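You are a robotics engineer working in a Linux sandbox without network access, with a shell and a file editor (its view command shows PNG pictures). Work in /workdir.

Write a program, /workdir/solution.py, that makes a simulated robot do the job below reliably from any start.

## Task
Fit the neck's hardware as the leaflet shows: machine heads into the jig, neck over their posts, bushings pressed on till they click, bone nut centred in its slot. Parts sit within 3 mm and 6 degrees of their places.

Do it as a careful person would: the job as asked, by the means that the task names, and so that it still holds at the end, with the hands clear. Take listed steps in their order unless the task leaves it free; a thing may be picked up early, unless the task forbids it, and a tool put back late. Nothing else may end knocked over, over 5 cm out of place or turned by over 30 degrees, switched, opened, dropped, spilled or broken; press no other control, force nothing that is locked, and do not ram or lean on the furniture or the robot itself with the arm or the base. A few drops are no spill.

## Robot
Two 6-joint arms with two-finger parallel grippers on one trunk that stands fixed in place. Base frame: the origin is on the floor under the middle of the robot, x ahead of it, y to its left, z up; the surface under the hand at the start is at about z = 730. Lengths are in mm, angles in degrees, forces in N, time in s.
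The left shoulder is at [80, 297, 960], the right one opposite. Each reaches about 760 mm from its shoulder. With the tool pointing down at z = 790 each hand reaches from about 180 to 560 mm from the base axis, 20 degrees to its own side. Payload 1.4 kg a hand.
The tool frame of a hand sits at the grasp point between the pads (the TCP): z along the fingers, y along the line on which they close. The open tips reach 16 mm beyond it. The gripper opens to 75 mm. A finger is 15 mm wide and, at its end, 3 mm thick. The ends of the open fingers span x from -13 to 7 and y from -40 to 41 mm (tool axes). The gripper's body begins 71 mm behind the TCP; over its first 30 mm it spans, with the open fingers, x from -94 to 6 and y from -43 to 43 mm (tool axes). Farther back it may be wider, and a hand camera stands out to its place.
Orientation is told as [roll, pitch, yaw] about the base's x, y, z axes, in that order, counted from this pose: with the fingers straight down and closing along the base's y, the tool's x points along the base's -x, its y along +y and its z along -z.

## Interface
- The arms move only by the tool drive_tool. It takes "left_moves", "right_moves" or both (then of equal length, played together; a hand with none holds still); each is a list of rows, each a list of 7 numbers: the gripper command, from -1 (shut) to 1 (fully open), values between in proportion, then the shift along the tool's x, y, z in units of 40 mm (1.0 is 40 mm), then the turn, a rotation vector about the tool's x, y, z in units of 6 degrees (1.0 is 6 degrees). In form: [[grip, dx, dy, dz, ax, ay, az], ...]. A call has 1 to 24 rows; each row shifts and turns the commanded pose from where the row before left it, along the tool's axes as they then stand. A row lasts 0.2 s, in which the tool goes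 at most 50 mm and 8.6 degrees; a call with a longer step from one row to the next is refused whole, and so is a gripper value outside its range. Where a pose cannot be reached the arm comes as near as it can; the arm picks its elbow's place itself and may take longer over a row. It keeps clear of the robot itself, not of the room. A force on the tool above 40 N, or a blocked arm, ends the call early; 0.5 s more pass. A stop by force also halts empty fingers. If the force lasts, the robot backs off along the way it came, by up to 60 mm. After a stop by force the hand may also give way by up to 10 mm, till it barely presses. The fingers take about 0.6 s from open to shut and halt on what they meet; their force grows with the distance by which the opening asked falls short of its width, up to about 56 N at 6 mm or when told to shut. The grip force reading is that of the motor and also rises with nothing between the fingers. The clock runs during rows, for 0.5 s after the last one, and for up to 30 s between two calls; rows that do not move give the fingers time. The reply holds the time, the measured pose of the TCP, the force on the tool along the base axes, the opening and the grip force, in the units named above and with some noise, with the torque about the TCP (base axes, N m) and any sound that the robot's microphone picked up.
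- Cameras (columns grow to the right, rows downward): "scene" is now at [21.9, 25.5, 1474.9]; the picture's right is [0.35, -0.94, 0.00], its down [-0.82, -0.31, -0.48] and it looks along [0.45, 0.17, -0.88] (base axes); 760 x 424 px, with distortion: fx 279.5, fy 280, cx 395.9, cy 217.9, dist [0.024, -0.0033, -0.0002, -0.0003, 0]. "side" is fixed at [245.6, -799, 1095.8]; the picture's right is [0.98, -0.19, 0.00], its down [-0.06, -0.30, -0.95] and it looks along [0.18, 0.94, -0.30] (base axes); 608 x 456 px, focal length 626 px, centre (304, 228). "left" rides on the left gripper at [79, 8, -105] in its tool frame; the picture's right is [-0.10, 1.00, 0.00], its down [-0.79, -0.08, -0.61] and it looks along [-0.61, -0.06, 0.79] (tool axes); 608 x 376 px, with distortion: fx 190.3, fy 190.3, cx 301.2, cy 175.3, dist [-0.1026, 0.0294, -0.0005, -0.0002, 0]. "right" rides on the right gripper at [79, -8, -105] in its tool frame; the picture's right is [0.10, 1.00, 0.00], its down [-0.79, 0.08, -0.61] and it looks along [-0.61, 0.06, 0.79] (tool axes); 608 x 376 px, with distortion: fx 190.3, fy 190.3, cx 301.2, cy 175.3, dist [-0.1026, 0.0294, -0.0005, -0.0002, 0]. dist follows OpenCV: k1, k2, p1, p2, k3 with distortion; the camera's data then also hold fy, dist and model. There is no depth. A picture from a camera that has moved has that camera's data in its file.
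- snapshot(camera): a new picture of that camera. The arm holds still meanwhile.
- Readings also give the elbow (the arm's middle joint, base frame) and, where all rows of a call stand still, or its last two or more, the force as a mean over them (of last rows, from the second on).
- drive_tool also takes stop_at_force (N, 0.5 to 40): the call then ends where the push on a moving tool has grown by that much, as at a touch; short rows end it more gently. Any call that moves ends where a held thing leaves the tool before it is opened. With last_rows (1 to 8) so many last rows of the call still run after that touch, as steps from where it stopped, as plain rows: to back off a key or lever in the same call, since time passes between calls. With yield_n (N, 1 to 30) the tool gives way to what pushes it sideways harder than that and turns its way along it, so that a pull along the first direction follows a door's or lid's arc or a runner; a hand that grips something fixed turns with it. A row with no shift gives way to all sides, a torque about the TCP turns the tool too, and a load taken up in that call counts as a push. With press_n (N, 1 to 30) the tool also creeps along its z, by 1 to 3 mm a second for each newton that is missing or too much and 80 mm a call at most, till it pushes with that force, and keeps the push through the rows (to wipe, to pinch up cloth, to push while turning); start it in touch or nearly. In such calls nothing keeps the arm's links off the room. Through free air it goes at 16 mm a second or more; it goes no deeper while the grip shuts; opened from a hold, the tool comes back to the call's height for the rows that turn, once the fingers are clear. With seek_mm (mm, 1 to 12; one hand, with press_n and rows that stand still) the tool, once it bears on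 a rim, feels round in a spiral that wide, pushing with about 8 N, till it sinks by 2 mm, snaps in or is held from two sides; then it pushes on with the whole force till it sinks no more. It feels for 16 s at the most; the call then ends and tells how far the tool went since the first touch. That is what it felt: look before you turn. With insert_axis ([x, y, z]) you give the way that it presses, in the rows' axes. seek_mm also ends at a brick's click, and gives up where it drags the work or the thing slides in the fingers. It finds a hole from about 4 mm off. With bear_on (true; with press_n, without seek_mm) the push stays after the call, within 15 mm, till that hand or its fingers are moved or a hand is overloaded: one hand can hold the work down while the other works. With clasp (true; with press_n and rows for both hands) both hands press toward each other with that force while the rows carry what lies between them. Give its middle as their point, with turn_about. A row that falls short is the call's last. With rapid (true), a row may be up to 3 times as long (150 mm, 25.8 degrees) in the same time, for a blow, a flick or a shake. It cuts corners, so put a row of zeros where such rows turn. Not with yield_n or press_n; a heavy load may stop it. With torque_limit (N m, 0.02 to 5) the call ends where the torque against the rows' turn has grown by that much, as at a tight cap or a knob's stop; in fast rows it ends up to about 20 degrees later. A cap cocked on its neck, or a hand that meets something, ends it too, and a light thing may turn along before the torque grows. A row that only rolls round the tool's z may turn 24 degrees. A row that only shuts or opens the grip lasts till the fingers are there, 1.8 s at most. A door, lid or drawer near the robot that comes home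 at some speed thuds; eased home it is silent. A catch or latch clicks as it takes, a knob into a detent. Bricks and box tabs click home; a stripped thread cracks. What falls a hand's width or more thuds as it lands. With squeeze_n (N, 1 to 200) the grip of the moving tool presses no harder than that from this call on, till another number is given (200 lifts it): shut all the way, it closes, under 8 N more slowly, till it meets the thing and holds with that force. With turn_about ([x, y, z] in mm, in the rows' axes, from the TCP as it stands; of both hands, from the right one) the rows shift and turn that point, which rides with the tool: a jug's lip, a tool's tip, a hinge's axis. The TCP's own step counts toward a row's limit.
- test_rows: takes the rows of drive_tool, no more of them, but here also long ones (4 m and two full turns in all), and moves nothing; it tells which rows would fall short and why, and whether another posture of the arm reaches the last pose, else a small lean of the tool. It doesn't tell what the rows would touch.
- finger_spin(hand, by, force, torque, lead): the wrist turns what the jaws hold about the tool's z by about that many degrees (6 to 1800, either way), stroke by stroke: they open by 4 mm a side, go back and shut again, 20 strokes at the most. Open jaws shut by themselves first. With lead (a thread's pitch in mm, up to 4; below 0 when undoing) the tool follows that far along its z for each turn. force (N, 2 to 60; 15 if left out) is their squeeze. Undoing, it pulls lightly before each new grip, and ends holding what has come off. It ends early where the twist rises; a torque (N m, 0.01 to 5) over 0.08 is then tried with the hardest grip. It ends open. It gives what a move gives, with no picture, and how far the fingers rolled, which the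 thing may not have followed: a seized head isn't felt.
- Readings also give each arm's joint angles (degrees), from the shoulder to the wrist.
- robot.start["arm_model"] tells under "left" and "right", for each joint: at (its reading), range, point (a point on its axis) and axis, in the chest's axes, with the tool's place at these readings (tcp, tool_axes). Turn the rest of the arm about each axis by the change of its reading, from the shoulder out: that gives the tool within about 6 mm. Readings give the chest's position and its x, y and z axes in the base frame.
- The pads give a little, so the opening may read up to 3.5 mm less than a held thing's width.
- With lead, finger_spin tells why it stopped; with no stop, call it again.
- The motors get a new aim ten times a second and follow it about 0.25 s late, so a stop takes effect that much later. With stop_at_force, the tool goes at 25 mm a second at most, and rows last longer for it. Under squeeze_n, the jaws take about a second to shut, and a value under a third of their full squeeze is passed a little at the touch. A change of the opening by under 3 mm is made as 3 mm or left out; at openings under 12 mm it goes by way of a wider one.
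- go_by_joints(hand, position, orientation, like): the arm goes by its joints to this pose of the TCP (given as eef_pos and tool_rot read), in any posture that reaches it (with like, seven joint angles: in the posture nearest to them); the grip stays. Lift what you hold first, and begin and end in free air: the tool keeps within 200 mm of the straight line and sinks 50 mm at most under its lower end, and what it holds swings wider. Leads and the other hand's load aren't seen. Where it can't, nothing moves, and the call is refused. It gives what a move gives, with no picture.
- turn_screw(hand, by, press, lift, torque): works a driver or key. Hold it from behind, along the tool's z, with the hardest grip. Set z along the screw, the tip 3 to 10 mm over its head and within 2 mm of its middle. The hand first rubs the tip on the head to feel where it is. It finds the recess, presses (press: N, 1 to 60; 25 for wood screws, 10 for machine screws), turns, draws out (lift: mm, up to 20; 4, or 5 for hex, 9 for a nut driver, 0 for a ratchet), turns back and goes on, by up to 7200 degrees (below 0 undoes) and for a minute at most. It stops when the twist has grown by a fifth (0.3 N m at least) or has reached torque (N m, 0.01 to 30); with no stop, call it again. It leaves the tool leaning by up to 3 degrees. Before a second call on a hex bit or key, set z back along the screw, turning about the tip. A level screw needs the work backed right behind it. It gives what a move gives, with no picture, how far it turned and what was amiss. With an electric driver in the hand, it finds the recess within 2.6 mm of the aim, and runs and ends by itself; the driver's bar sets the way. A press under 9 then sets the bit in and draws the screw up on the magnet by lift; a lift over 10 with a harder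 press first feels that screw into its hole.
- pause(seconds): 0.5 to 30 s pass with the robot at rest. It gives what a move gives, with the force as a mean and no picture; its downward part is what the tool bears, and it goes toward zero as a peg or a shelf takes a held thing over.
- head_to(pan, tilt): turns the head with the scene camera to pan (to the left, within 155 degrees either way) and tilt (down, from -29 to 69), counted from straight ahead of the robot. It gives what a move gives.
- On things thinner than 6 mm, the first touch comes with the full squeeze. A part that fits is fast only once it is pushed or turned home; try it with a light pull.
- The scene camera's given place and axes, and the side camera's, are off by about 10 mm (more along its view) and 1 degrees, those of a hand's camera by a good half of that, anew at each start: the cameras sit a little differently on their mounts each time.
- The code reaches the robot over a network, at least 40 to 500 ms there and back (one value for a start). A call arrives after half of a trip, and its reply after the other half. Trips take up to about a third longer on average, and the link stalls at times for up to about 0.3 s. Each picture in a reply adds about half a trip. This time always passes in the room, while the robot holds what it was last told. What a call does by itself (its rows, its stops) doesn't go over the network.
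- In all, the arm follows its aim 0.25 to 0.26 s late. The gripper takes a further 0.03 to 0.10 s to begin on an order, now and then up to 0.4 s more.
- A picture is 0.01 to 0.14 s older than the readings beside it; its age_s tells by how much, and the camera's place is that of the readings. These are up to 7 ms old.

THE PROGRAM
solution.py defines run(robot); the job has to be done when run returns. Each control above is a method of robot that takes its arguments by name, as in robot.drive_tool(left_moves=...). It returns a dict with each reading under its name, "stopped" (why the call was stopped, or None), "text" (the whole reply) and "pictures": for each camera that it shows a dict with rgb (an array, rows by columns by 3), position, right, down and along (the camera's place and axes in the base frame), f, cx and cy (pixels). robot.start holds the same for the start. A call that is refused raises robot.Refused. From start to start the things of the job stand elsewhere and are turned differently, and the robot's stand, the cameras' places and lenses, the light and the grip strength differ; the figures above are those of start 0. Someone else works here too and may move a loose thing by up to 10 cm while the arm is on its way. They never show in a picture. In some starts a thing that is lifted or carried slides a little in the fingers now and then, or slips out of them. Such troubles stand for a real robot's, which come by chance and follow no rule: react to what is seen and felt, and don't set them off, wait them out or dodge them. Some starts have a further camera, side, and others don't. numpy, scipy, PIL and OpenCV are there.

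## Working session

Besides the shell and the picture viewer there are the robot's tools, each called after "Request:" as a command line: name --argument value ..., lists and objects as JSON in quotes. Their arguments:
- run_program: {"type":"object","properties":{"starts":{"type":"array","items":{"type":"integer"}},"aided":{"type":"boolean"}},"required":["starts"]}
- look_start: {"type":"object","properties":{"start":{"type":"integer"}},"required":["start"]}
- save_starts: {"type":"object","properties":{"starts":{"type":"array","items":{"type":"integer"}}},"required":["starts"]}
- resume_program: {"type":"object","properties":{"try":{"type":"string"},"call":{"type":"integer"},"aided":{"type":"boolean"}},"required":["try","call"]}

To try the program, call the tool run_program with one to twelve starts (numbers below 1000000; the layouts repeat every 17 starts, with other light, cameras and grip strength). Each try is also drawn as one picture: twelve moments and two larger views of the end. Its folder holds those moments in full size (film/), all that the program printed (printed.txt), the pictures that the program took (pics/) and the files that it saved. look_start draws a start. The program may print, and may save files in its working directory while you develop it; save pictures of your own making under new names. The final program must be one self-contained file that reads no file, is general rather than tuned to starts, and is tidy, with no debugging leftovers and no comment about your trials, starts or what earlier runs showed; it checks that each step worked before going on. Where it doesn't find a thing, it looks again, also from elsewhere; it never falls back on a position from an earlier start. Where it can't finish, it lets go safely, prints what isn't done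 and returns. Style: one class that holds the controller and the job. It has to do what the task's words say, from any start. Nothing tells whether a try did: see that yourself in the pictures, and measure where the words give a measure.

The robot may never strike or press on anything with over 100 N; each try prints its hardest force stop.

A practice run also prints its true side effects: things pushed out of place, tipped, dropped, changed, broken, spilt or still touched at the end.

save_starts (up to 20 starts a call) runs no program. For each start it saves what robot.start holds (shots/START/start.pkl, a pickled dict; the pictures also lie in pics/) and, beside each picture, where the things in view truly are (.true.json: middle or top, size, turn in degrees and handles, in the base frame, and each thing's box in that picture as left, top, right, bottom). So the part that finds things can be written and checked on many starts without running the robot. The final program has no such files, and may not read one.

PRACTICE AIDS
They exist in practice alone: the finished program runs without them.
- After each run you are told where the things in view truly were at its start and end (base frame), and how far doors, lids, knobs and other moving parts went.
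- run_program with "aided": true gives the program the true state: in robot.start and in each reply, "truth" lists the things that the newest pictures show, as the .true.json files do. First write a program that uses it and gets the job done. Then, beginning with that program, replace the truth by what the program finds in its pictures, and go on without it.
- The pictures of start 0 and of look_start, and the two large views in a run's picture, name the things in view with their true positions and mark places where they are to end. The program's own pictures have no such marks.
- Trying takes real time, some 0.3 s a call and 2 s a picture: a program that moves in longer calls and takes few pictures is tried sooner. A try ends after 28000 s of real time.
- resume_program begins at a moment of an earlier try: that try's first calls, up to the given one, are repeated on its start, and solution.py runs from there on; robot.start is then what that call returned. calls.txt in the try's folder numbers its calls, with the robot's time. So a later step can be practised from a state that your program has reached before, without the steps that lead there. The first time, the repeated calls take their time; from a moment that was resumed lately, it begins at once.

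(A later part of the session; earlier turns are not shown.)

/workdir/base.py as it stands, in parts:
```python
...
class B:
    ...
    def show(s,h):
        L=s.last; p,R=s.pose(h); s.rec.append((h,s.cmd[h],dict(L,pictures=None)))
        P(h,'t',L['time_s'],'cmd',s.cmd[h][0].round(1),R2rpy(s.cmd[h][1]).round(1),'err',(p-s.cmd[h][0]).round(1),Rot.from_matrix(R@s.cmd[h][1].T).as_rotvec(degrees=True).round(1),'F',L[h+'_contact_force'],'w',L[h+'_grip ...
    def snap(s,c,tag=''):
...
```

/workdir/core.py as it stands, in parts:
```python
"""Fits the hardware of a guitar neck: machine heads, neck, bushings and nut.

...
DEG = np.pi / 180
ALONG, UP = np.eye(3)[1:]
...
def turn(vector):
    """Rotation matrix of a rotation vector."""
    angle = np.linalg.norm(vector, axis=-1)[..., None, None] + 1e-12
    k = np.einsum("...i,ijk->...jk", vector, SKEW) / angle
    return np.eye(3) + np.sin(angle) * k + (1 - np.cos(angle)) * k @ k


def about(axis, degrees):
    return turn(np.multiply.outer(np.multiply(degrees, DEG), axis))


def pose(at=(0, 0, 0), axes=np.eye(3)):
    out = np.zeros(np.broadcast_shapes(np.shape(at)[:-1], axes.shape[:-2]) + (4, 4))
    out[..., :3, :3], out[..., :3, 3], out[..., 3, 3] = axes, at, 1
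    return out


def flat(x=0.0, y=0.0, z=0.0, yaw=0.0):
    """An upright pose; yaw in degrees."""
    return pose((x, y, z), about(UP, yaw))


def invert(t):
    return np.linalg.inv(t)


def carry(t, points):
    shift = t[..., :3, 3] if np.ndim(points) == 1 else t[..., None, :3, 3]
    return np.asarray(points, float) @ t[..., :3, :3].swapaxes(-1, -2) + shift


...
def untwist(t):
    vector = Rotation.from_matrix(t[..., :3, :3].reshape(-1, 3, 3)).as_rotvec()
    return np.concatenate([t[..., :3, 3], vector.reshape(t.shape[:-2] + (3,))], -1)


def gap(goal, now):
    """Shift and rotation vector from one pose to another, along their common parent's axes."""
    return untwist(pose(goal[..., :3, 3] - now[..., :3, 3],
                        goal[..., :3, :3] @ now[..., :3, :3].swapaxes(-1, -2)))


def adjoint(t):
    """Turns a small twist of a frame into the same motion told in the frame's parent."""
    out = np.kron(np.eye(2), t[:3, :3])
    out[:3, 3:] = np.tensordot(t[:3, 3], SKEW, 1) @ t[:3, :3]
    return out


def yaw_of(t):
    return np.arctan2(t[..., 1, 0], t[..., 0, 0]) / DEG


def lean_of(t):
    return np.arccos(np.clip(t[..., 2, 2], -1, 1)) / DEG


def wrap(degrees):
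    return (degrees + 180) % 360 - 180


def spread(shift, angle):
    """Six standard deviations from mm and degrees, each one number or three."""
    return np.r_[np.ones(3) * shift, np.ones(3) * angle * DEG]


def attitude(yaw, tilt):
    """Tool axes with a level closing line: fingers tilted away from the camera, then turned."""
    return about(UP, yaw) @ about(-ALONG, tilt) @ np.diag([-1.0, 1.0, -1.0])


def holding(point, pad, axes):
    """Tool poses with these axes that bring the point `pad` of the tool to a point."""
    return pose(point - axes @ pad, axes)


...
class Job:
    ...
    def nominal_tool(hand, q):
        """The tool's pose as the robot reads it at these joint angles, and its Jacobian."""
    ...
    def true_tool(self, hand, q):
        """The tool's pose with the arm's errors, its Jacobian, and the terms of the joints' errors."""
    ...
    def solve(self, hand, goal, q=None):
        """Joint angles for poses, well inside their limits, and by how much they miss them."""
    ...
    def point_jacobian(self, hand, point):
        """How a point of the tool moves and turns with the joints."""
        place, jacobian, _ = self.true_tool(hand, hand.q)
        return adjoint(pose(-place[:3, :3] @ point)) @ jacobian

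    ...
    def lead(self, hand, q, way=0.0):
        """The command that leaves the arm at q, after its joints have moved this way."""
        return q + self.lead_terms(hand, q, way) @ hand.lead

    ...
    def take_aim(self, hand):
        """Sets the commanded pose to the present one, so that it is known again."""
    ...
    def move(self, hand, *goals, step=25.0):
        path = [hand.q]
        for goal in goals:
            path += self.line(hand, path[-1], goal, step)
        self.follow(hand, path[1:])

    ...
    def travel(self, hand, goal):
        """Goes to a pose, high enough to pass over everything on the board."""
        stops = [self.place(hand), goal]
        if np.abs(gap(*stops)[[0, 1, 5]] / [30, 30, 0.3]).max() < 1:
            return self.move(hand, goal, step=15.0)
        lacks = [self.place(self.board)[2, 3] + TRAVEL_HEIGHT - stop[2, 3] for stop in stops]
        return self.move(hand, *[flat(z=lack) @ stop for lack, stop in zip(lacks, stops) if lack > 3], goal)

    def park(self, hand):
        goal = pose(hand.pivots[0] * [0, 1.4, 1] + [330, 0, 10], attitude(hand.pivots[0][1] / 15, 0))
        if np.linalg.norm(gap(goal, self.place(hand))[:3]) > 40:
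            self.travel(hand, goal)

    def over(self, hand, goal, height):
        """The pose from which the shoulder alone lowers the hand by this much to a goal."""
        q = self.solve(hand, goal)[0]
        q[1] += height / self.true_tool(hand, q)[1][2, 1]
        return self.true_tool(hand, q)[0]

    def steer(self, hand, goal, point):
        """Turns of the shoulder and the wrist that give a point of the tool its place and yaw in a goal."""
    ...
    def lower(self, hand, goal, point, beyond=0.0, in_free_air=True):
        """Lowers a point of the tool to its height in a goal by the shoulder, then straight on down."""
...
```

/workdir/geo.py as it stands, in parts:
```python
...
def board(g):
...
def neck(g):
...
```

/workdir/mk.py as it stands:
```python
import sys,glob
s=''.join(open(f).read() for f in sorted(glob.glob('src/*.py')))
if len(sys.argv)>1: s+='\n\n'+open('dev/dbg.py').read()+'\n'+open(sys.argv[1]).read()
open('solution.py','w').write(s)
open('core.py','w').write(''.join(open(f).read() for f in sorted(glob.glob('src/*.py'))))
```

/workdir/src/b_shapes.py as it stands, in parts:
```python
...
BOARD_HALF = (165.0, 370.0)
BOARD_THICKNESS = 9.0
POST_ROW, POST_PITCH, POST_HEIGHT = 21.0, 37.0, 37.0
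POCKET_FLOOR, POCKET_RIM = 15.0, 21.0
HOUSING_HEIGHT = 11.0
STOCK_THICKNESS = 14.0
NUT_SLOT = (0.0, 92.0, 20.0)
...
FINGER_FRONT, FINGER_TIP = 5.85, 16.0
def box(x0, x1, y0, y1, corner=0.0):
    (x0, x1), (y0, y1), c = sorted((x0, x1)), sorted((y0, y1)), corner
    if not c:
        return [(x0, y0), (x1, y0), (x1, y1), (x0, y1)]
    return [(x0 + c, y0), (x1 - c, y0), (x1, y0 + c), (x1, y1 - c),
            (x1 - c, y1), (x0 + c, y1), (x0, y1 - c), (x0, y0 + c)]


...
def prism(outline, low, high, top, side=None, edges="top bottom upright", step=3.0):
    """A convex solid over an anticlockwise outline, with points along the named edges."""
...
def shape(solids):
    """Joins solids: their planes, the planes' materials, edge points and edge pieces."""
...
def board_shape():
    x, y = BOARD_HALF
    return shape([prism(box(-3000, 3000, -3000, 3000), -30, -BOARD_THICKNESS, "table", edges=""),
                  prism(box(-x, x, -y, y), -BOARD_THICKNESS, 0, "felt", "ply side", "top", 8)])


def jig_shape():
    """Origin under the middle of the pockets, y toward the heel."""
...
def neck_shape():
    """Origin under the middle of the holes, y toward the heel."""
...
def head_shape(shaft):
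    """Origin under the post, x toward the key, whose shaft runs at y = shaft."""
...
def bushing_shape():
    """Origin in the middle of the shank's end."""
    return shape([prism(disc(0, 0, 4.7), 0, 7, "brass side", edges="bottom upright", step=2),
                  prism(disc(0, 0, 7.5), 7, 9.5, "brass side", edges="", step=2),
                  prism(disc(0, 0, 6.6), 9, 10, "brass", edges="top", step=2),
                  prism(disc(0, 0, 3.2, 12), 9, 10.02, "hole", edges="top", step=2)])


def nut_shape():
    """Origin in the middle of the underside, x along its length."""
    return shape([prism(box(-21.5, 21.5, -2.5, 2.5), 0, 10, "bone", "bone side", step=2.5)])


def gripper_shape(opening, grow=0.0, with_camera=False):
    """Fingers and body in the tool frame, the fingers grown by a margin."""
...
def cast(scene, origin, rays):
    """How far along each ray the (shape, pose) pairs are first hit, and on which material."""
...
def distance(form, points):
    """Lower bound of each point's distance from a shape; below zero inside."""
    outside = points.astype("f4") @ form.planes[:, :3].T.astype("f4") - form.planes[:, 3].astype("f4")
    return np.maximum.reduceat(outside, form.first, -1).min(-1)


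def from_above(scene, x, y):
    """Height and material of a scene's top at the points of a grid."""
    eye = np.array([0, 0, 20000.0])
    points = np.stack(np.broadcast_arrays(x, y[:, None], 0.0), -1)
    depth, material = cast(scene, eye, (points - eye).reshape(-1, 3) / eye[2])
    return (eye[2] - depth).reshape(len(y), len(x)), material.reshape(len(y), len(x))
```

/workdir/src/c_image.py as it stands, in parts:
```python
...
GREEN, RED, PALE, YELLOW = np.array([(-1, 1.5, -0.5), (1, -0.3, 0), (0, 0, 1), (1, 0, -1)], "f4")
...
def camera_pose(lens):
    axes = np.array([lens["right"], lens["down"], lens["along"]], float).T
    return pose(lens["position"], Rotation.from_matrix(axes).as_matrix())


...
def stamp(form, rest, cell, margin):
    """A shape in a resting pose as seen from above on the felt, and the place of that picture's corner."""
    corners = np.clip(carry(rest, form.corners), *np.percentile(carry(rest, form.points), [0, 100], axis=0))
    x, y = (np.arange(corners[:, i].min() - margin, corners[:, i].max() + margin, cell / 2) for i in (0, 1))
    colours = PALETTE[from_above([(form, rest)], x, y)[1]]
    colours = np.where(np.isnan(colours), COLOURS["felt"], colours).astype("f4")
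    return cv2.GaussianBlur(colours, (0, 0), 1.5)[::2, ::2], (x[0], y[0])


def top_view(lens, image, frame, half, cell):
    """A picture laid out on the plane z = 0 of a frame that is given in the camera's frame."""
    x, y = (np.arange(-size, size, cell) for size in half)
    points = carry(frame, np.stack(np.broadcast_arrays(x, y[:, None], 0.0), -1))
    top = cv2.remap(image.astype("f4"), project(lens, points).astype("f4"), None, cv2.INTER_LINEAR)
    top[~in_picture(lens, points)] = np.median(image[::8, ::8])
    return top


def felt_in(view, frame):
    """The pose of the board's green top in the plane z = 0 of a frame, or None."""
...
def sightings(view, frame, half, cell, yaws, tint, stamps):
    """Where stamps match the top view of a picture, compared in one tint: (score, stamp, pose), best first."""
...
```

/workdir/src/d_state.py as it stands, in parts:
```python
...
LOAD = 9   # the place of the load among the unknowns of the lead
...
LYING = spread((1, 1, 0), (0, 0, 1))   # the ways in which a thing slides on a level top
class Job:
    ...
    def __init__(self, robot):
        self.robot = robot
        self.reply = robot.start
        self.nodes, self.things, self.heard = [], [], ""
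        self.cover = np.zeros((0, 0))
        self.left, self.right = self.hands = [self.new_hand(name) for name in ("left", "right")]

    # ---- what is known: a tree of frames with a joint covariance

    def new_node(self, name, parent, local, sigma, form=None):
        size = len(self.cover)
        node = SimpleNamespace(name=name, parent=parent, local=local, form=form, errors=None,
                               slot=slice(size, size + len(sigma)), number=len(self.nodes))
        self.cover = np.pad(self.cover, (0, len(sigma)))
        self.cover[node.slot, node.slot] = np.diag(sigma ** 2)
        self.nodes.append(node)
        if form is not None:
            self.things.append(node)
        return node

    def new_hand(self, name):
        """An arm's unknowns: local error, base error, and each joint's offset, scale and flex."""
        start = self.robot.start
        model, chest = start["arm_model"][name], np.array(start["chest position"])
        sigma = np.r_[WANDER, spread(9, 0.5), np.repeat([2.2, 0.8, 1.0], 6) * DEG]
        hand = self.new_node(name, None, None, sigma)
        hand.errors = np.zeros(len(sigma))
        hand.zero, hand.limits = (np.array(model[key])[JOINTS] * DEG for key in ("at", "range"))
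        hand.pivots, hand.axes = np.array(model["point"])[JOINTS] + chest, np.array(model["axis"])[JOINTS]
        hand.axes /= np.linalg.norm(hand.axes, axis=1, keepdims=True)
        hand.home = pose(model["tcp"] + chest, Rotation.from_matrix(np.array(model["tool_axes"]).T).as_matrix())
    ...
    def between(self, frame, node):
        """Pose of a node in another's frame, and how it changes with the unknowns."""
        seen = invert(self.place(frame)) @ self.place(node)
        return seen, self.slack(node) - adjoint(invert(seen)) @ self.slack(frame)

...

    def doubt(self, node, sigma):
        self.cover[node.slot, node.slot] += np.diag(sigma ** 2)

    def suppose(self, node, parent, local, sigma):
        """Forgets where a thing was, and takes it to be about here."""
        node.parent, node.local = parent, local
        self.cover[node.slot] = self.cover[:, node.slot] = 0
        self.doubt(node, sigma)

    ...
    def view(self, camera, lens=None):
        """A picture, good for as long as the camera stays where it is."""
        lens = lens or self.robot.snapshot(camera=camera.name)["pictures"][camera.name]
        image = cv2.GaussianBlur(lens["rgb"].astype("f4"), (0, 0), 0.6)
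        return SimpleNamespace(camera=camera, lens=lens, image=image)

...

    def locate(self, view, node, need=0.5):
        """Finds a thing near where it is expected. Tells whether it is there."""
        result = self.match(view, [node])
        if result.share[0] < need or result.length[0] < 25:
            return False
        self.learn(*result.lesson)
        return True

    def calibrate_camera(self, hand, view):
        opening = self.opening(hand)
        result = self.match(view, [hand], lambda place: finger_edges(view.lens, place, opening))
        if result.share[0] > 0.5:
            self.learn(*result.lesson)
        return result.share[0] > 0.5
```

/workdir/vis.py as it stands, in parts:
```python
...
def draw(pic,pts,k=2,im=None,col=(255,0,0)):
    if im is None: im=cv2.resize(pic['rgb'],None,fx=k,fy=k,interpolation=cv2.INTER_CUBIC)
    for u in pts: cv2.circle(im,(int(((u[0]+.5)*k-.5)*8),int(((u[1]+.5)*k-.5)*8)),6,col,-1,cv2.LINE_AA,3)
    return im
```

```bash
cd /workdir && cat > src/c_kinds.py <<'E'
# ------------------------------------------------------------------ how each kind of part is handled

YAWS, TILTS = np.arange(24) * 15.0, np.arange(-10, 41, 5.0)
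LEVEL_GRIPS = attitude(YAWS[:, None], TILTS)
FINGER_CORNER = np.array([FINGER_FRONT, 0, FINGER_TIP])


def kind(name, forms, hold, pad, axes=LEVEL_GRIPS, awkward=((TILTS - 12) / 14) ** 2, yaws=YAWS,
         turns=(0,), weight=0.0, looks=1, **more):
    """hold, pad: the points of the part and of the tool that meet in a grip. axes, awkward: the grips'
    attitudes by yaw and tilt, and their cost. yaws: of grips that hold. turns: that change nothing.
    opening, width: of the fingers before and in a grip. entry: the height over its seat at which it
    must be in line to within `aim`; home: the height under which it is in. level: of its showing top."""
    return SimpleNamespace(name=name, forms=forms, pad=np.array(pad, float), weight=weight, looks=looks,
                           grips=holding(np.array(hold, float), pad, axes), turns=np.isin(YAWS, turns),
                           awkward=np.where(np.isin(YAWS, yaws)[:, None], awkward, np.inf), **more)


TREBLE, BASS = head_shape(5.0), head_shape(-5.0)
HEAD = kind("machine head", [TREBLE, BASS], (0, 0, 28), (0, 0, 8), opening=32, width=(3, 8),
            entry=6.0, aim=0.5, home=3.0, depth=2.5, tint=PALE, level=10.0, yaw_range=360)
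BUSHING = kind("bushing", [bushing_shape()], (0, 0, 8.5), (1.5, 0, 11.5), turns=YAWS, looks=3, opening=28,
               width=(11.5, 16), entry=18.0, aim=0.3, home=13.0, depth=2.0, tint=YELLOW, level=10.0, yaw_range=1)
NUT = kind("nut", [nut_shape()], (0, 0, 5.3), FINGER_CORNER, yaws=(0, 180), looks=3, opening=22,
           width=(2.5, 6), entry=4.0, aim=0.3, home=2.6, depth=1.3, tint=PALE, level=10.0, yaw_range=180)
NECK_LEANS, NECK_TILTS = (grid.ravel() for grid in np.meshgrid(np.arange(0, 26, 5.0), (0, 8, 16)))
NECK = kind("neck", [neck_shape()], (0, 246, 16), (0, 0, 2), yaws=(270,), weight=5.0, looks=3, opening=75,
            axes=about(-ALONG, NECK_LEANS) @ attitude(YAWS[:, None], NECK_TILTS),
            awkward=(NECK_LEANS / 14) ** 2 + (NECK_TILTS / 20) ** 2,
            width=(40, 52), entry=26.0, aim=0.6, home=4.0, depth=3.0)

HEAD_SEATS = [(form, flat(side * POST_ROW, y, POCKET_FLOOR, 90 - 90 * side))
              for form, side in ((TREBLE, -1), (BASS, 1)) for y in (POST_PITCH, 0, -POST_PITCH)]
NECK_SEAT = flat(z=POCKET_FLOOR + HOUSING_HEIGHT)
BUSHING_SEAT = flat(z=HOUSING_HEIGHT + STOCK_THICKNESS - 7)
NUT_SEAT = flat(*NUT_SLOT)


E
python - <<'E'
s=open('/workdir/src/d_state.py').read()
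s=s.replace('''        self.left, self.right = self.hands = [self.new_hand(name) for name in ("left", "right")]
''','''        self.hands = [self.new_hand(name) for name in ("left", "right")]
        self.head_camera = self.new_node("scene", None, flat(), np.zeros(6))
        self.board = self.new_node("board", None, flat(), np.zeros(6), board_shape())
        self.jig = self.new_node("jig", self.board, flat(), np.zeros(6), jig_shape())
        self.neck, self.nut = self.new_part(NECK), self.new_part(NUT)
        self.heads, self.bushings = ([self.new_part(sort) for _ in range(6)] for sort in (HEAD, BUSHING))
        self.stands, self.watcher = [], None
''')
s=s.replace('''        if form is not None:
            self.things.append(node)
        return node
''','''        return node

    def new_part(self, sort):
        part = self.new_node(sort.name, self.board, flat(), np.zeros(6), sort.forms[0])
        part.kind, part.seat = sort, None
        return part

    @property
    def things(self):
        """The things whose places are known."""
        return [node for node in self.nodes if node.found]
''').replace("self.nodes, self.things, self.heard = [], [], \"\"","self.nodes, self.heard = [], \"\"")
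s=s.replace("form=form, errors=None,\n","form=form, errors=None, found=False,\n")
s=s.replace('''    def doubt(self, node, sigma):
        self.cover[node.slot, node.slot] += np.diag(sigma ** 2)
''','''    def doubt(self, node, sigma, frame=np.eye(4)):
        """Allows that a thing has moved by about this much, told in a frame on it."""
        self.cover[node.slot, node.slot] += adjoint(frame) * sigma ** 2 @ adjoint(frame).T

    def loosen(self, thing, shift):
        """Allows that a thing has moved by about this many mm, in the ways that are open to it."""
        size = np.ptp(thing.form.points, axis=0).max()
        angle = shift * min(2.5, 160 / size)
        if thing.parent.errors is not None:
            sigma = spread(np.array([1, 0.3, 1]) * shift, np.array([0.5, 1, 0.7]) * angle)
            self.doubt(thing, sigma, invert(thing.local) @ pose(thing.kind.pad))
            if thing is self.neck:
                self.doubt(thing, spread(0, (0, 2 * shift, 0)), flat(z=13))
        else:
            lying = lean_of(thing.local) < 3
            self.doubt(thing, spread(shift, angle) * (LYING > 0 if lying else 1), pose(thing.form.points.mean(0)))
''')
a=s.index('    def locate(self');b=s.index('    def calibrate_camera')
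s=s[:a]+'''    def track(self, view, *things, play=4.0):
        """Finds things where they are expected, else within some play. Tells for each whether it shows."""
        result = self.match(view, things)
        weak = [thing for thing, share, length in zip(things, result.share, result.length)
                if share < 0.6 and length > 20 and thing is not self.board]
        if weak:
            cover = self.cover.copy()
            for thing in weak:
                self.loosen(thing, play)
            second = self.match(view, things)
            if (second.share - result.share).sum() > 0.12:
                result = second
            else:
                self.cover = cover
        if result.share @ result.length < max(0.4 * result.length.sum(), 12):
            return np.zeros(len(things), bool)
        self.learn(*result.lesson)
        return result.share > 0.4

    def look(self, hand):
        """Takes a picture with a hand's camera, and finds the big things in it."""
        view = self.view(hand.camera)
        view.settled = self.track(view, *[thing for thing in (self.board, self.jig, self.neck) if thing.found]).any()
        return view

'''+s[b:]
s=s.replace('''    def calibrate_camera(self, hand, view):
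        opening = self.opening(hand)
''','''    def calibrate_camera(self, hand, view):
        """Finds how a camera sits on its hand from the outline of the fingers."""
        opening = self.opening(hand)
''').replace("        return result.share[0] > 0.5\n","\n")
open('/workdir/src/d_state.py','w').write(s)
E
cat > src/f_find.py <<'E'
    # ---- finding things

    def overview(self):
        """Finds the board, the neck and the jig with the head's camera."""
        for hand in self.hands:
            self.park(hand)
        for direction in (None, (15, 58), (-15, 58), (0, 45), (40, 50), (-40, 50)):
            if direction:
                self.take(self.robot.head_to(pan=direction[0], tilt=direction[1]))
            view = self.view(self.head_camera)
            self.suppose(self.head_camera, None, camera_pose(view.lens), spread((10, 10, 15), 1.0))
            if self.find_big_things(view):
                return
        raise RuntimeError("the board, the jig or the neck is not to be seen")

    def find_big_things(self, view):
        if not self.board.found:
            level = flat(450, 0, TABLE_HEIGHT + BOARD_THICKNESS)
            felt = felt_in(view, invert(self.place(view.camera)) @ level)
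            if felt is None:
                return False
            self.suppose(self.board, None, level @ felt, spread((30, 30, 8), (0.05, 0.05, 3)))
            self.board.found = True
        self.track(view, self.board)
        for thing, height, top in ((self.neck, 14, 19), (self.jig, 0, 12)):
            if thing.found:
                continue
            frame = self.between(view.camera, self.board)[0] @ flat(z=height + top)
            yaws = np.add.outer((0, 180), np.arange(-30, 31, 1.5)).ravel()
            places = [place for _, _, place in
                      sightings(view, frame, (340, 500), 4.0, yaws, RED, [stamp(thing.form, flat(), 4.0, 12)])
                      if thing is self.neck or not self.neck.found or self.neck.parent is not self.board
                      or abs((invert(self.neck.local) @ place @ flat(y=250))[0, 3]) > 50]
            if not places:
                return False
            self.suppose(thing, self.board, flat(z=height) @ places[0], spread((0, 0, 0.3), 0.03))
            self.doubt(thing, LYING * [5, 8, 0, 0, 0, 1], flat(y=250))
            thing.found = True
            thing.found = self.track(view, self.board, thing)[1]
        return self.neck.found and self.jig.found

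    def look_down_at(self, point, hands=None, distance=120.0):
        """Brings a camera over a point of the board, as nearly straight over it as the arms allow."""
        hands = hands or self.hands
        poses = holding(carry(self.place(self.board), point), (0, 0, distance), LEVEL_GRIPS)
        costs = np.array([self.effort(hand, poses) for hand in hands]) + ((TILTS + 5) / 20) ** 2
        for index in cheapest(costs):
            hand, goal = hands[index[0]], poses[index[1:]]
            if self.in_reach(hand, goal):
                self.make_way(hand)
                hand.grip = 1.0
                self.travel(hand, goal)
                return self.look(hand)
        return None

    def search(self, parts, near=None):
        """Looks over the board from one place after another till these parts are all found."""
        stations = [(-30, y, 0) for y in (-320, -190, -60, 70)]
        stations += [(x, y, 0) for x in (-110, 70) for y in (-390, -260, -130, 0, 130, 260)]
        if near is not None:
            stations = [(*near[:2], 0)] + sorted(stations, key=lambda at: np.linalg.norm(at - near))
        for station in stations:
            sought = [part for part in parts if not part.found]
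            view = self.look_down_at(station) if sought else None
            if view is not None and view.settled:
                for sort in (HEAD, BUSHING, NUT):
                    self.find_parts(view, [part for part in sought if part.kind is sort], station, near is None)
        for part in parts:
            if not part.found:
                raise RuntimeError("a %s is not to be found" % part.name)

    def find_parts(self, view, parts, station, as_laid_out):
        """Finds as many of these parts of one kind as show in a picture round a point of the board."""
        if not parts:
            return
        sort, tried = parts[0].kind, []
        level = flat(*station[:2], sort.level + STAND_HEIGHT * (as_laid_out and sort is not HEAD))
        stamps = [stamp(form, flat(), 1.5, 6) for form in sort.forms]
        eye = self.between(self.board, view.camera)[0]
        yaws = np.arange(0, sort.yaw_range, 7.5) - 90 * (sort is NUT)
        for _, _, seen in sightings(view, invert(eye) @ level, (150, 150), 1.5, yaws, sort.tint, stamps):
            seen = level @ seen
            middle = carry(seen, sort.forms[0].points.mean(0))
            taken = [carry(self.between(self.board, thing)[0], thing.form.points.mean(0))
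                     for thing in self.things if thing.form in sort.forms]
            if not parts or len(tried) > 14:
                break
            if (any(np.linalg.norm((middle - at)[:2]) < 18 for at in taken)
                    or sum(np.linalg.norm(middle - at) < 15 for at in tried) > 1):
                continue
            tried.append(middle)
            if self.choose(view, parts[0], self.guesses(parts[0], seen, eye[:3, 3], as_laid_out)):
                parts = parts[1:]

    def ground_under(self, points, ignored):
        """The height of what lies under points of the board's frame."""
        scene = [(thing.form, self.between(self.board, thing)[0]) for thing in self.things if thing is not ignored]
        return heights(scene, points)[0]

    def guesses(self, part, seen, eye, as_laid_out):
        """The ways in which a part may lie whose top shows at a pose: (shape, pose, sigma)."""
        sort, ray = part.kind, seen[:3, 3] - eye
        upright = seen @ flat(z=-sort.level)
        if as_laid_out and sort is not HEAD:
            return [(sort.forms[0], upright, spread((2.5, 2.5, 1.5), (0.5, 0.5, 4 * (sort is NUT))))]
        ground = self.ground_under(carry(upright, sort.forms[0].corners), part)
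        leans, sigma = [np.zeros(3)], spread((2.5, 2.5, 0.2), (0.2, 0.2, 5 * (sort is not BUSHING)))
        if np.ptp(ground) > 2:
            offsets = carry(upright, sort.forms[0].corners) - carry(upright, sort.forms[0].corners).mean(0)
            axis = np.cross((ground - ground.mean()) @ offsets, UP)
            leans, sigma = np.outer((0, 10, 20), axis / np.linalg.norm(axis) * DEG), spread((3, 3, 2), 5)
        found = []
        for form in sort.forms:
            for lean in leans:
                place = pose(upright[:3, 3], turn(lean) @ upright[:3, :3])
                corners = carry(place, form.corners)
                rise = (self.ground_under(corners, part) - corners[:, 2]).max()
                found.append((form, pose(ray * rise / ray[2]) @ place, sigma))
        return found

    def choose(self, view, part, guesses, need=0.55):
        """Takes the guess that fits a picture best as a part's place, if it fits well enough."""
        def tried(form, place, sigma):
            part.form = form
            self.suppose(part, self.board, place, np.zeros(6))
            self.doubt(part, sigma, pose(form.points.mean(0)))
            return self.match(view, [part])
        results = [tried(*guess) for guess in guesses]
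        best = int(np.argmax([result.share[0] * (result.length[0] > 20) for result in results]))
        part.found = results[best].share[0] > need and results[best].length[0] > 20
        if part.found:
            self.learn(*tried(*guesses[best]).lesson)
        return part.found

E
cat > src/g_plan.py <<'E'
    # ---- planning

    def effort(self, hand, poses):
        """How hard each pose is for an arm; infinite out of its reach."""
        cost = np.full(poses.shape[:-2], np.inf)
        near = np.linalg.norm((poses[..., :3, 3] - hand.pivots[0])[..., :2], axis=-1) < 680
        if near.any():
            q, miss = self.solve(hand, poses[near])
            q = q / DEG
            cost[near] = np.where(miss < 0.5, (np.maximum(60 - q[:, 2], 0) / 18) ** 2 + ((q[:, 4] - 90) / 40) ** 2
                                  + (q[:, 5] / 75) ** 2 + ((q[:, 1] - 30) / 50) ** 2, np.inf)
        return cost

    def in_reach(self, hand, *goals):
        """Asks the robot whether a hand can go to these poses, each of them from above."""
        aim, rows = hand.aim, []
        for stop in (flat(z=height) @ goal for goal in goals for height in (60, 0, 60)):
            stop = self.nominal_tool(hand, self.solve(hand, stop)[0])[0]
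            rows.append([hand.grip] + (untwist(invert(aim) @ stop) / spread(40, 6)).tolist())
            aim = stop
        try:
            return "robot's body" not in self.robot.test_rows(**{hand.name + "_moves": rows})["text"]
        except self.robot.Refused:
            return True

    def clashes(self, part, poses):
        """For each tool pose at a part, whether the open hand would meet another thing."""
        gripper, hit = gripper_shape(part.kind.opening, with_camera=True), np.zeros(len(poses), bool)
        for thing in self.things:
            seen = invert(poses) @ self.place(thing)
            if thing is part or not len(poses):
                continue
            points = thing.form.points[np.linalg.norm(carry(seen[0], thing.form.points), axis=1) < 170]
            if len(points) and thing is not self.board:
                hit |= (distance(gripper, carry(seen, points[::1 + len(points) // 250])) < 2.5).any(-1)
            if len(points) or thing is self.board:
                hit |= (distance(thing.form, carry(invert(seen), gripper.corners)) < 0.5).any(-1)
        return hit

    def obstacles(self, ignored):
        """What stands on the board, as shapes and poses in its frame."""
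        return self.stands + [(thing.form, self.between(self.board, thing)[0]) for thing in self.things
                              if thing is not ignored]

    def free_spots(self, part, keep_clear):
        """Places on the felt to put a part down at, each with the yaws at which it fits there."""
        cell, half = 3.0, np.array(BOARD_HALF) + 45
        x, y = (np.arange(-size, size, cell) for size in half)
        bare = np.abs(heights(self.obstacles(part) + keep_clear, grid_of(x, y))[0]) < 1
        room = cv2.distanceTransform(bare.astype("u1"), cv2.DIST_L2, 5) * cell
        footprints = carry(flat(yaw=YAWS), part.form.corners)[..., :2]
        for row in np.arange(-330, 331, 45.0):
            spots = grid_of(np.arange(-150, 151, 10.0), np.array([row]))[0]
            cells = ((spots[:, None, None, :2] + footprints + half) / cell + 0.5).astype(int)
            fits = room[cells[..., 1], cells[..., 0]].min(-1) > 14
            best = np.argmax(fits.sum(1) - np.abs(carry(self.place(self.board), spots)[:, 0] - 380) / 15)
            if fits[best].any():
                yield flat(*spots[best]), fits[best]

    def plan(self, part, base, seat, keep_clear=None):
        """The next carry of a part on its way to a seat on a base: hand, grip, and base and pose to end at.

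        With shapes to keep clear it only goes to a free place on the felt."""
        sort, hands = part.kind, self.hands[:1] if part is self.neck else self.hands

        def efforts(frame):
            """By the part's turn at this pose, hand, grip's yaw and grip's tilt."""
            plain = np.array([self.effort(hand, frame @ sort.grips) for hand in hands])
            return np.array([np.roll(plain, -k, 1) for k in range(len(YAWS))])

        start = efforts(self.place(part))[0] / 2 + sort.awkward / 3
        able = np.isfinite(start).any(0)
        able[able] = ~self.clashes(part, self.place(part) @ sort.grips[able])
        start[:, ~able] = np.inf
        final = efforts(self.place(base) @ seat) + sort.awkward
        final[~sort.turns] = np.inf
        targets, costs = [(base, seat)], [start + final + (np.inf if keep_clear else 0)]
        if costs[0].min() > RELAY_COST + 1 and part is not self.neck:
            for spot, fits in self.free_spots(part, keep_clear or []):
                there = efforts(self.place(self.board) @ spot) / 2 + sort.awkward / 3
                onward = np.where(fits, np.minimum((there + final.min(0)).min((1, 2, 3)), 50), np.inf)
                targets.append((self.board, spot))
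                costs.append(start + there + onward[:, None, None, None] + RELAY_COST)
        for target, k, h, *g in cheapest(np.array(costs)):
            frame, local = targets[target][0], targets[target][1] @ flat(yaw=YAWS[k])
            grip = sort.grips[tuple(g)]
            end = self.place(frame) @ local @ grip
            if not (target and self.clashes(part, end[None])[0]) and self.in_reach(hands[h], self.place(part) @ grip, end):
                return hands[h], grip, frame, local
        raise RuntimeError("no way to carry a %s" % part.name)

E
cat > src/h_job.py <<'E'
    # ---- carrying parts

    def other(self, hand):
        return self.hands[hand is self.hands[0]]

    def make_way(self, hand):
        if self.other(hand) is not self.watcher:
            self.park(self.other(hand))

    def see(self, hand, part, play=4.0):
        """Looks for a part with a hand's camera, and with the other's if that one watches."""
        view = self.look(hand)
        if self.watcher:
            view = self.look(self.watcher)
        return view.settled if part is self.neck else self.track(view, part, play=play)[0]

    def expect(self, hand, part):
        if not self.see(hand, part):
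            part.found = False
            raise RuntimeError("a %s is not where it was" % part.name)

    def check_hold(self, hand, part):
        if not part.kind.width[0] < self.opening(hand) < part.kind.width[1]:
            raise RuntimeError("a %s is not in the fingers as it should be" % part.name)

    def watch_held(self, hand, part, shift):
        self.check_hold(hand, part)
        self.loosen(part, shift)
        if not self.see(hand, part):
            raise RuntimeError("a %s does not show in the fingers" % part.name)

    def pick(self, hand, part, grip):
        sort, form = part.kind, part.form
        self.make_way(hand)
        hand.grip = sort.opening / 37.5 - 1
        self.travel(hand, flat(z=55) @ self.place(part) @ grip)
        self.expect(hand, part)
        for _ in range(4):
            self.move(hand, self.over(hand, self.place(part) @ grip, 18), step=12.0)
            self.expect(hand, part)
            goal = self.place(part) @ grip
            if part.form is not form or self.solve(hand, goal)[1] > 1:
                raise RuntimeError("a %s has to be taken in another way" % part.name)
            self.trim(hand, goal, sort.pad, 0.7)
            self.lower(hand, goal, sort.pad)
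            if gap(goal, self.place(hand))[2] < -sort.depth:
                self.lower(hand, goal, sort.pad)
            if abs(gap(goal, self.place(hand))[2]) < sort.depth:
                break
        self.attach(part, hand)
        part.seat = None
        self.set_fingers(hand, 0)
        self.check_hold(hand, part)
        self.loosen(part, 0.6)
        hand.lead[LOAD] += sort.weight
        hand.lead_cover[LOAD, LOAD] += (0.1 * sort.weight) ** 2
        self.rise(hand, 20)
        self.watch_held(hand, part, 0.2)

    def put(self, hand, part, base, seat):
        """Lowers a held part into a seat, trying a little aside where it does not go in, and lets go."""
        sort = part.kind
        entry = sort.entry if base is not self.board else 0.0

        def goal(height, aside=(0, 0)):
            return self.place(base) @ flat(*aside, height) @ seat @ invert(part.local)

        self.travel(hand, goal(entry + 25))
        self.watch_held(hand, part, 0.3)
        for aside in ASIDES * sort.aim:
            if self.solve(hand, goal(entry))[1] > 1:
                raise RuntimeError("a %s has turned too far in the fingers" % part.name)
            self.move(hand, self.over(hand, goal(entry, aside), 7), step=6.0)
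            for _ in range(sort.looks):
                self.watch_held(hand, part, 0.1)
                if self.trim(hand, goal(entry, aside), part.local[:3, 3], sort.aim) < 1.2:
                    break
            self.lower(hand, goal(entry - 3, aside), part.local[:3, 3], entry + 2, False)
            self.loosen(self.jig, 0.3)
            if (invert(seat) @ self.between(base, part)[0])[2, 3] < (sort.home if entry else 3):
                return self.release(hand, part, base)
            self.rise(hand, 15)
            self.loosen(part, 0.5)
        raise RuntimeError("a %s does not go into its place" % part.name)

    def release(self, hand, part, base):
        self.attach(part, base)
        self.set_fingers(hand, part.kind.opening)
        hand.lead[LOAD] -= part.kind.weight
        self.rise(hand, 25)

    def carry_on(self, part, base, seat, keep_clear=None):
        """One carry of a part toward a seat. Tells whether the part sits there now."""
        hand, grip, frame, local = self.plan(part, base, seat, keep_clear)
        self.pick(hand, part, grip)
        if part is self.neck:
            self.watcher = self.other(hand)
            self.look_down_at(self.between(self.board, self.jig)[0] @ [-20, -40, 40, 1] @ np.eye(4, 3), [self.watcher], 150.0)
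        self.put(hand, part, frame, local)
        if frame is self.board:
            self.suppose(part, frame, flat(*part.local[:2, 3], 0, yaw_of(part.local)), spread((1.5, 1.5, 0.2), (0.2, 0.2, 3)))
            return False
        if part.kind is not BUSHING:
            self.doubt(part, spread(0.7, 0.2 if part is self.neck else 1.5))
            self.expect(hand, part)
            off = untwist(invert(local) @ part.local)
            if (np.abs(off) > spread(2.5, 1.0 if part is self.neck else 5.0)).any():
                return False
        part.seat = local
        self.suppose(part, frame, local, SEATED[part.name])
        return True

    def recover(self):
        """Lets go of whatever is held, and lifts the hands."""
        self.watcher = None
        for part in self.things:
            hand = part.parent
            if hand is not None and hand.errors is not None:
                held = self.opening(hand) > 2
                self.release(hand, part, self.board)
                part.found = False

    def fit(self, name, choose, base, seat):
        """Brings a part to a seat, by way of the felt if need be and with new tries after mishaps."""
        for _ in range(8):
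            try:
                for part in self.heads + self.bushings + [self.nut]:
                    if not part.found:
                        self.search([part], self.between(self.board, part)[0][:3, 3])
                if self.carry_on(choose(), base, seat):
                    self.watcher = None
                    return
            except RuntimeError as trouble:
                self.trouble = trouble
                self.recover()
        raise RuntimeError("%s is not in place (%s)" % (name, self.trouble))

    # ---- the job

    def survey(self):
        for hand in self.hands:
            self.calibrate_camera(hand, self.view(hand.camera, self.robot.start["pictures"][hand.name]))
            self.take_aim(hand)
        self.overview()
        self.search(self.heads + self.bushings + [self.nut])
        self.stands = [(part.form, part.local) for part in self.bushings + [self.nut]]
        blocks = shape([prism(box(-36, 36, *ends), 0, 10, "cork") for ends in ((-80, 90), (480, 560))])
        self.stands.append((blocks, self.neck.local))

    def fit_heads(self):
        for form, seat in HEAD_SEATS:
            def choose():
                loose = [head for head in self.heads if head.seat is None]
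                return min(loose, key=lambda head: (head.form is not form, abs(wrap(yaw_of(head.local) - yaw_of(seat)))))
            if not any(head.seat is not None and np.allclose(head.seat, seat) for head in self.heads):
                self.fit("a machine head", choose, self.jig, seat)

    def fit_bushings(self):
        for head in sorted(self.heads, key=lambda head: -head.local[0, 3]):
            def choose():
                loose = [bushing for bushing in self.bushings if bushing.seat is None]
                return min(loose, key=lambda bushing: np.linalg.norm(self.between(head, bushing)[0][:3, 3]))
            if not any(bushing.parent is head and bushing.seat is not None for bushing in self.bushings):
                self.fit("a bushing", choose, head, BUSHING_SEAT)

    def work(self):
        if not self.stands:
            self.survey()
        self.fit_heads()
        if self.neck.seat is None:
            self.fit("the neck", lambda: self.neck, self.jig, NECK_SEAT)
        self.fit_bushings()
        if self.nut.seat is None:
            self.fit("the nut", lambda: self.nut, self.neck, NUT_SEAT)
        for hand in self.hands:
            self.park(hand)
E
python - <<'E'
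s=open('/workdir/src/b_shapes.py').read()
a=s.index('def from_above(')
s=s[:a]+'''def grid_of(x, y):
    return np.stack(np.broadcast_arrays(x, y[:, None], 0.0), -1)


def heights(scene, points):
    """Height and material of a scene's top, over or under each point."""
    eye = UP * 20000
    depth, material = cast(scene, eye, (points.reshape(-1, 3) * [1, 1, 0] - eye) / eye[2])
    return (eye[2] - depth).reshape(points.shape[:-1]), material.reshape(points.shape[:-1])


'''
s=s.replace("BOARD_THICKNESS = 9.0\n","TABLE_HEIGHT, BOARD_THICKNESS, STAND_HEIGHT = 730.0, 9.0, 8.0\n")
open('/workdir/src/b_shapes.py','w').write(s)
s=open('/workdir/src/c_image.py').read()
s=s.replace("from_above([(form, rest)], x, y)[1]","heights([(form, rest)], grid_of(x, y))[1]").replace("np.stack(np.broadcast_arrays(x, y[:, None], 0.0), -1)","grid_of(x, y)")
open('/workdir/src/c_image.py','w').write(s)
s=open('/workdir/src/c_kinds.py').read()
s=s.replace('''NUT_SEAT = flat(*NUT_SLOT)
''','''NUT_SEAT = flat(*NUT_SLOT)
SEATED = {HEAD.name: spread((0.7, 0.7, 0.15), (0.3, 0.3, 2)), NECK.name: spread((0.8, 0.8, 0.3), (0.05, 0.3, 0.2)),
          BUSHING.name: spread((0.2, 0.2, 2), (1, 1, 0)), NUT.name: spread((1, 0.2, 0.5), (1, 0.5, 0.5))}
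ASIDES = np.array([(0, 0), (0, 0), (3, 0), (-3, 0), (0, 3), (0, -3), (5, 3), (-5, -3), (3, -5), (-3, 5)])
RELAY_COST = 2.0


def cheapest(costs, count=60):
    """Indices of the lowest finite costs, in order."""
    order = np.argsort(costs, axis=None)[:count]
    return zip(*np.unravel_index(order[np.isfinite(costs.ravel()[order])], costs.shape))
''')
open('/workdir/src/c_kinds.py','w').write(s)
s=open('/workdir/src/f_find.py').read()
s=s.replace("for thing in self.things if thing.form in sort.forms]","for thing in self.things if thing.name == sort.name]")
open('/workdir/src/f_find.py','w').write(s)
E
cat > dev/dbg.py <<'E'
import pickle,time,os,traceback
np.set_printoptions(suppress=True,linewidth=220,precision=2)
LOG=open('log.txt','w')
def P(*a): print(*a,file=LOG,flush=True)
def six(v): return np.r_[v[:3],v[3:]/DEG].round(2)
def desc(t): return f"[{t[0,3]:.1f} {t[1,3]:.1f} {t[2,3]:.1f} y{yaw_of(t):.1f} l{lean_of(t):.1f}]"
def tdesc(t): return f"[{t[0,3]:.1f} {t[1,3]:.1f} {t[2,3]:.1f} y{wrap(yaw_of(t)+180):.0f} t{np.arcsin(t[2,0]*-1)/DEG:.0f}]"
CONST={k:globals()[k] for k in('HEAD','BUSHING','NUT','NECK','TREBLE','BASS')}
CONST.update(BF=BUSHING.forms[0],NF=NUT.forms[0],KF=NECK.forms[0],JF=jig_shape(),OF=board_shape())
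class Pk(pickle.Pickler):
    def persistent_id(s,o):
        if isinstance(o,SimpleNamespace):
            for k,v in CONST.items():
                if v is o: return k
class Up(pickle.Unpickler):
    def persistent_load(s,k): return CONST[k]
def save(o,f): Pk(open(f,'wb')).dump(o)
def load(f): return Up(open(f,'rb')).load()
def nm(n): return n.name[:4].replace('mach','treb' if n.form is TREBLE else 'bass')+str(n.number)
class Counted:
    def __init__(s,robot,job): s._r,s._j=robot,job;s.start=robot.start;s.Refused=robot.Refused
    def __getattr__(s,k):
        def f(**a):
            s._j.calls+=1;t=time.time();r=getattr(s._r,k)(**a);s._j.spent[k]=s._j.spent.get(k,0)+np.array([1,time.time()-t])
            if r.get('truth') and k=='snapshot': s._j.truth=r['truth']
            return r
        return f
class Dev(Job):
    def __init__(s,robot):
        s.n=0;s.truth=robot.start.get('truth');s.calls=0;s.spent={};s.setup(robot);super().__init__(s.robot);s.jig.form=CONST['JF'];s.board.form=CONST['OF']
    def setup(s,robot): s.t0=time.process_time();os.makedirs('im',exist_ok=True);s.cur=None;s.robot=Counted(robot,s)
    def snap(s): return dict({k:v for k,v in vars(s).items() if k not in('robot','cur','t0','trouble')},heard='',reply=dict(s.reply,pictures=None,truth=None))
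    def flush(s):
        if s.cur is not None: cv2.imwrite(f'im/{s.cur.n:03d}.jpg',s.cur.draw[...,::-1],[1,88])
    def view(s,camera,lens=None):
        s.flush();v=super().view(camera,lens);v.n=s.n;s.n+=1;v.draw=cv2.resize(v.lens['rgb'],None,fx=2,fy=2,interpolation=cv2.INTER_CUBIC);s.cur=v
        P(f'VIEW {v.n} {camera.name} t={s.reply["time_s"]} call={s.calls} cpu={time.process_time()-s.t0:.0f}',tdesc(s.place(camera.parent)))
        save(dict(lens=v.lens,cam=camera.number,state=s.snap()),f'im/{v.n:03d}.pkl')
        return v
    def match(s,view,nodes,*a,**k):
        r=super().match(view,nodes,*a,**k)
        if r.lesson is not None:
            s.last=r.pixels,r.hits
            P('    match',*[nm(n) for n in nodes],r.share.round(2),r.length.round(0),'surp %.1f'%r.surprise,six(r.lesson[2][:6]))
        else: P('    match',*[nm(n) for n in nodes],'unseen')
        s.lessons=getattr(view,'lessons',[])+[r];view.lessons=s.lessons
        return r
    def learn(s,*a):
        for r in getattr(s.cur,'lessons',[]):
            if r.lesson is not None and r.lesson[0] is a[0]:
                for u,h in zip(r.pixels,r.hits): cv2.circle(s.cur.draw,(int((u[0]*2+.5)*8),int((u[1]*2+.5)*8)),7,(255,0,0) if h>.5 else (0,0,255),-1,cv2.LINE_AA,3)
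        s.lessons=None;super().learn(*a)
    def snap(s): return dict({k:v for k,v in vars(s).items() if k not in('robot','cur','t0','trouble','lessons','last')},heard='',reply=dict(s.reply,pictures=None,truth=None))
    def take(s,reply):
        super().take(reply)
        x=[l for l in reply['text'].split('\n') if l and not l.startswith(('left_','right_','time_s','chest','head pan','left joints','right joints','stops so far'))]
        if x or reply['stopped']: P('   !!',reply['stopped'],x)
    def versus(s,p):
        if not s.truth: return ''
        key={'machine head':'machine','bushing':'bushing','nut':'nut','neck':'neck','jig':'jig'}[p.name]
        mid={'machine':[16,2 if p.form is TREBLE else -2,18.5],'bushing':[0,0,5],'nut':[0,0,5],'neck':[0,240.2,12.5],'jig':[0,249.2,19]}[key]
        c=carry(s.place(p),mid);b=[t for t in s.truth if 'board' in t['name']]
        if b: c=carry(flat(*b[0]['centre'][:2],739)@invert(s.place(s.board)),c)
        T=sorted([t for t in s.truth if key in t['name']],key=lambda t:np.linalg.norm(t['centre']-c))
        return f"err {(c-T[0]['centre']).round(1)} true {T[0]['name'][:4]} {T[0]['centre']} y{T[0]['yaw']} l{T[0]['tilt']}" if T else 'not shown'
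    def track(s,view,*things,**k):
        r=super().track(view,*things,**k)
        if len(things)==1 and things[0] is not s.board: P('     ',nm(things[0]),r[0],desc(s.between(s.board,things[0])[0]),s.versus(things[0]))
        elif s.neck.parent in s.hands or s.watcher: P('      neck',desc(s.between(s.jig,s.neck)[0]),s.versus(s.neck))
        return r
    def choose(s,view,part,*a,**k):
        r=super().choose(view,part,*a,**k);P('   choose',nm(part),r,desc(part.local),s.versus(part) if r else '');return r
    def follow(s,hand,path,*a,**k):
        super().follow(hand,path,*a,**k);P('    moved',len(path),'short',((path[-1]-hand.q)/DEG).round(2),gap(s.true_tool(hand,path[-1])[0],s.place(hand))[:3].round(1),'F',s.reply[hand.name+'_contact_force'])
    def trim(s,hand,goal,point,tol):
        c=s.calls;r=super().trim(hand,goal,point,tol);ch=s.steer(hand,goal,point)*[0,0,0,1,1,1]
        P(f'    trim {r:.1f} ->',(s.point_jacobian(hand,point)[:2]@ch).round(2),'yaw %.2f'%(ch[5]/DEG),s.calls-c,'kicks',(hand.kick[:,3:]/DEG).ravel().round(1));return r
    def plan(s,part,base,seat,*a,**k):
        t=time.process_time();r=super().plan(part,base,seat,*a,**k)
        P('PLAN',nm(part),desc(s.place(part)),r[0].name,'from',tdesc(s.place(part)@r[1]),'to',nm(r[2]),tdesc(s.place(r[2])@r[3]@r[1]),'cpu %.1f'%(time.process_time()-t));return r
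    def mark(s,tag):
        P(f'MARK {tag} call={s.calls} t={s.reply["time_s"]}');save(dict(state=s.snap()),f'im/c{s.calls}.pkl')
    def carry_on(s,part,base,seat,*a,**k):
        s.mark('carry')
        try: r=super().carry_on(part,base,seat,*a,**k)
        except RuntimeError as e: P('TROUBLE',e);raise
        P('CARRIED',nm(part),r);return r
    def release(s,hand,part,base):
        P('   release',nm(part),'on',nm(base),desc(s.between(base,part)[0]),'w',s.opening(hand));super().release(hand,part,base)
    def set_fingers(s,hand,o):
        super().set_fingers(hand,o);P('    fingers',o,'->',s.opening(hand))
    def attach(s,node,parent):
        super().attach(node,parent)
        if parent.errors is not None: P('   in hand',nm(node),carry(node.local,carry(node.kind.grips[0,0],node.kind.pad))-node.kind.pad)
def run(robot):
    if 'RESUME' in globals():
        j=Dev.__new__(Dev);vars(j).update(load('/workdir/runs/'+RESUME)['state']);j.setup(robot);j.spent={}
    else: j=Dev(robot)
    try: script(j)
    except Exception: P(traceback.format_exc());print(traceback.format_exc()[-600:])
    j.flush();j.mark('end');P('cpu',time.process_time()-j.t0,j.spent)
E
cat > dev/y1.py <<'E'
def script(j):
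    j.survey()
    for p in j.things[1:]: P('FOUND',nm(p),desc(p.local),j.versus(p))
E
python mk.py dev/y1.py && python -c "import core"
```

```text
(no output)
```

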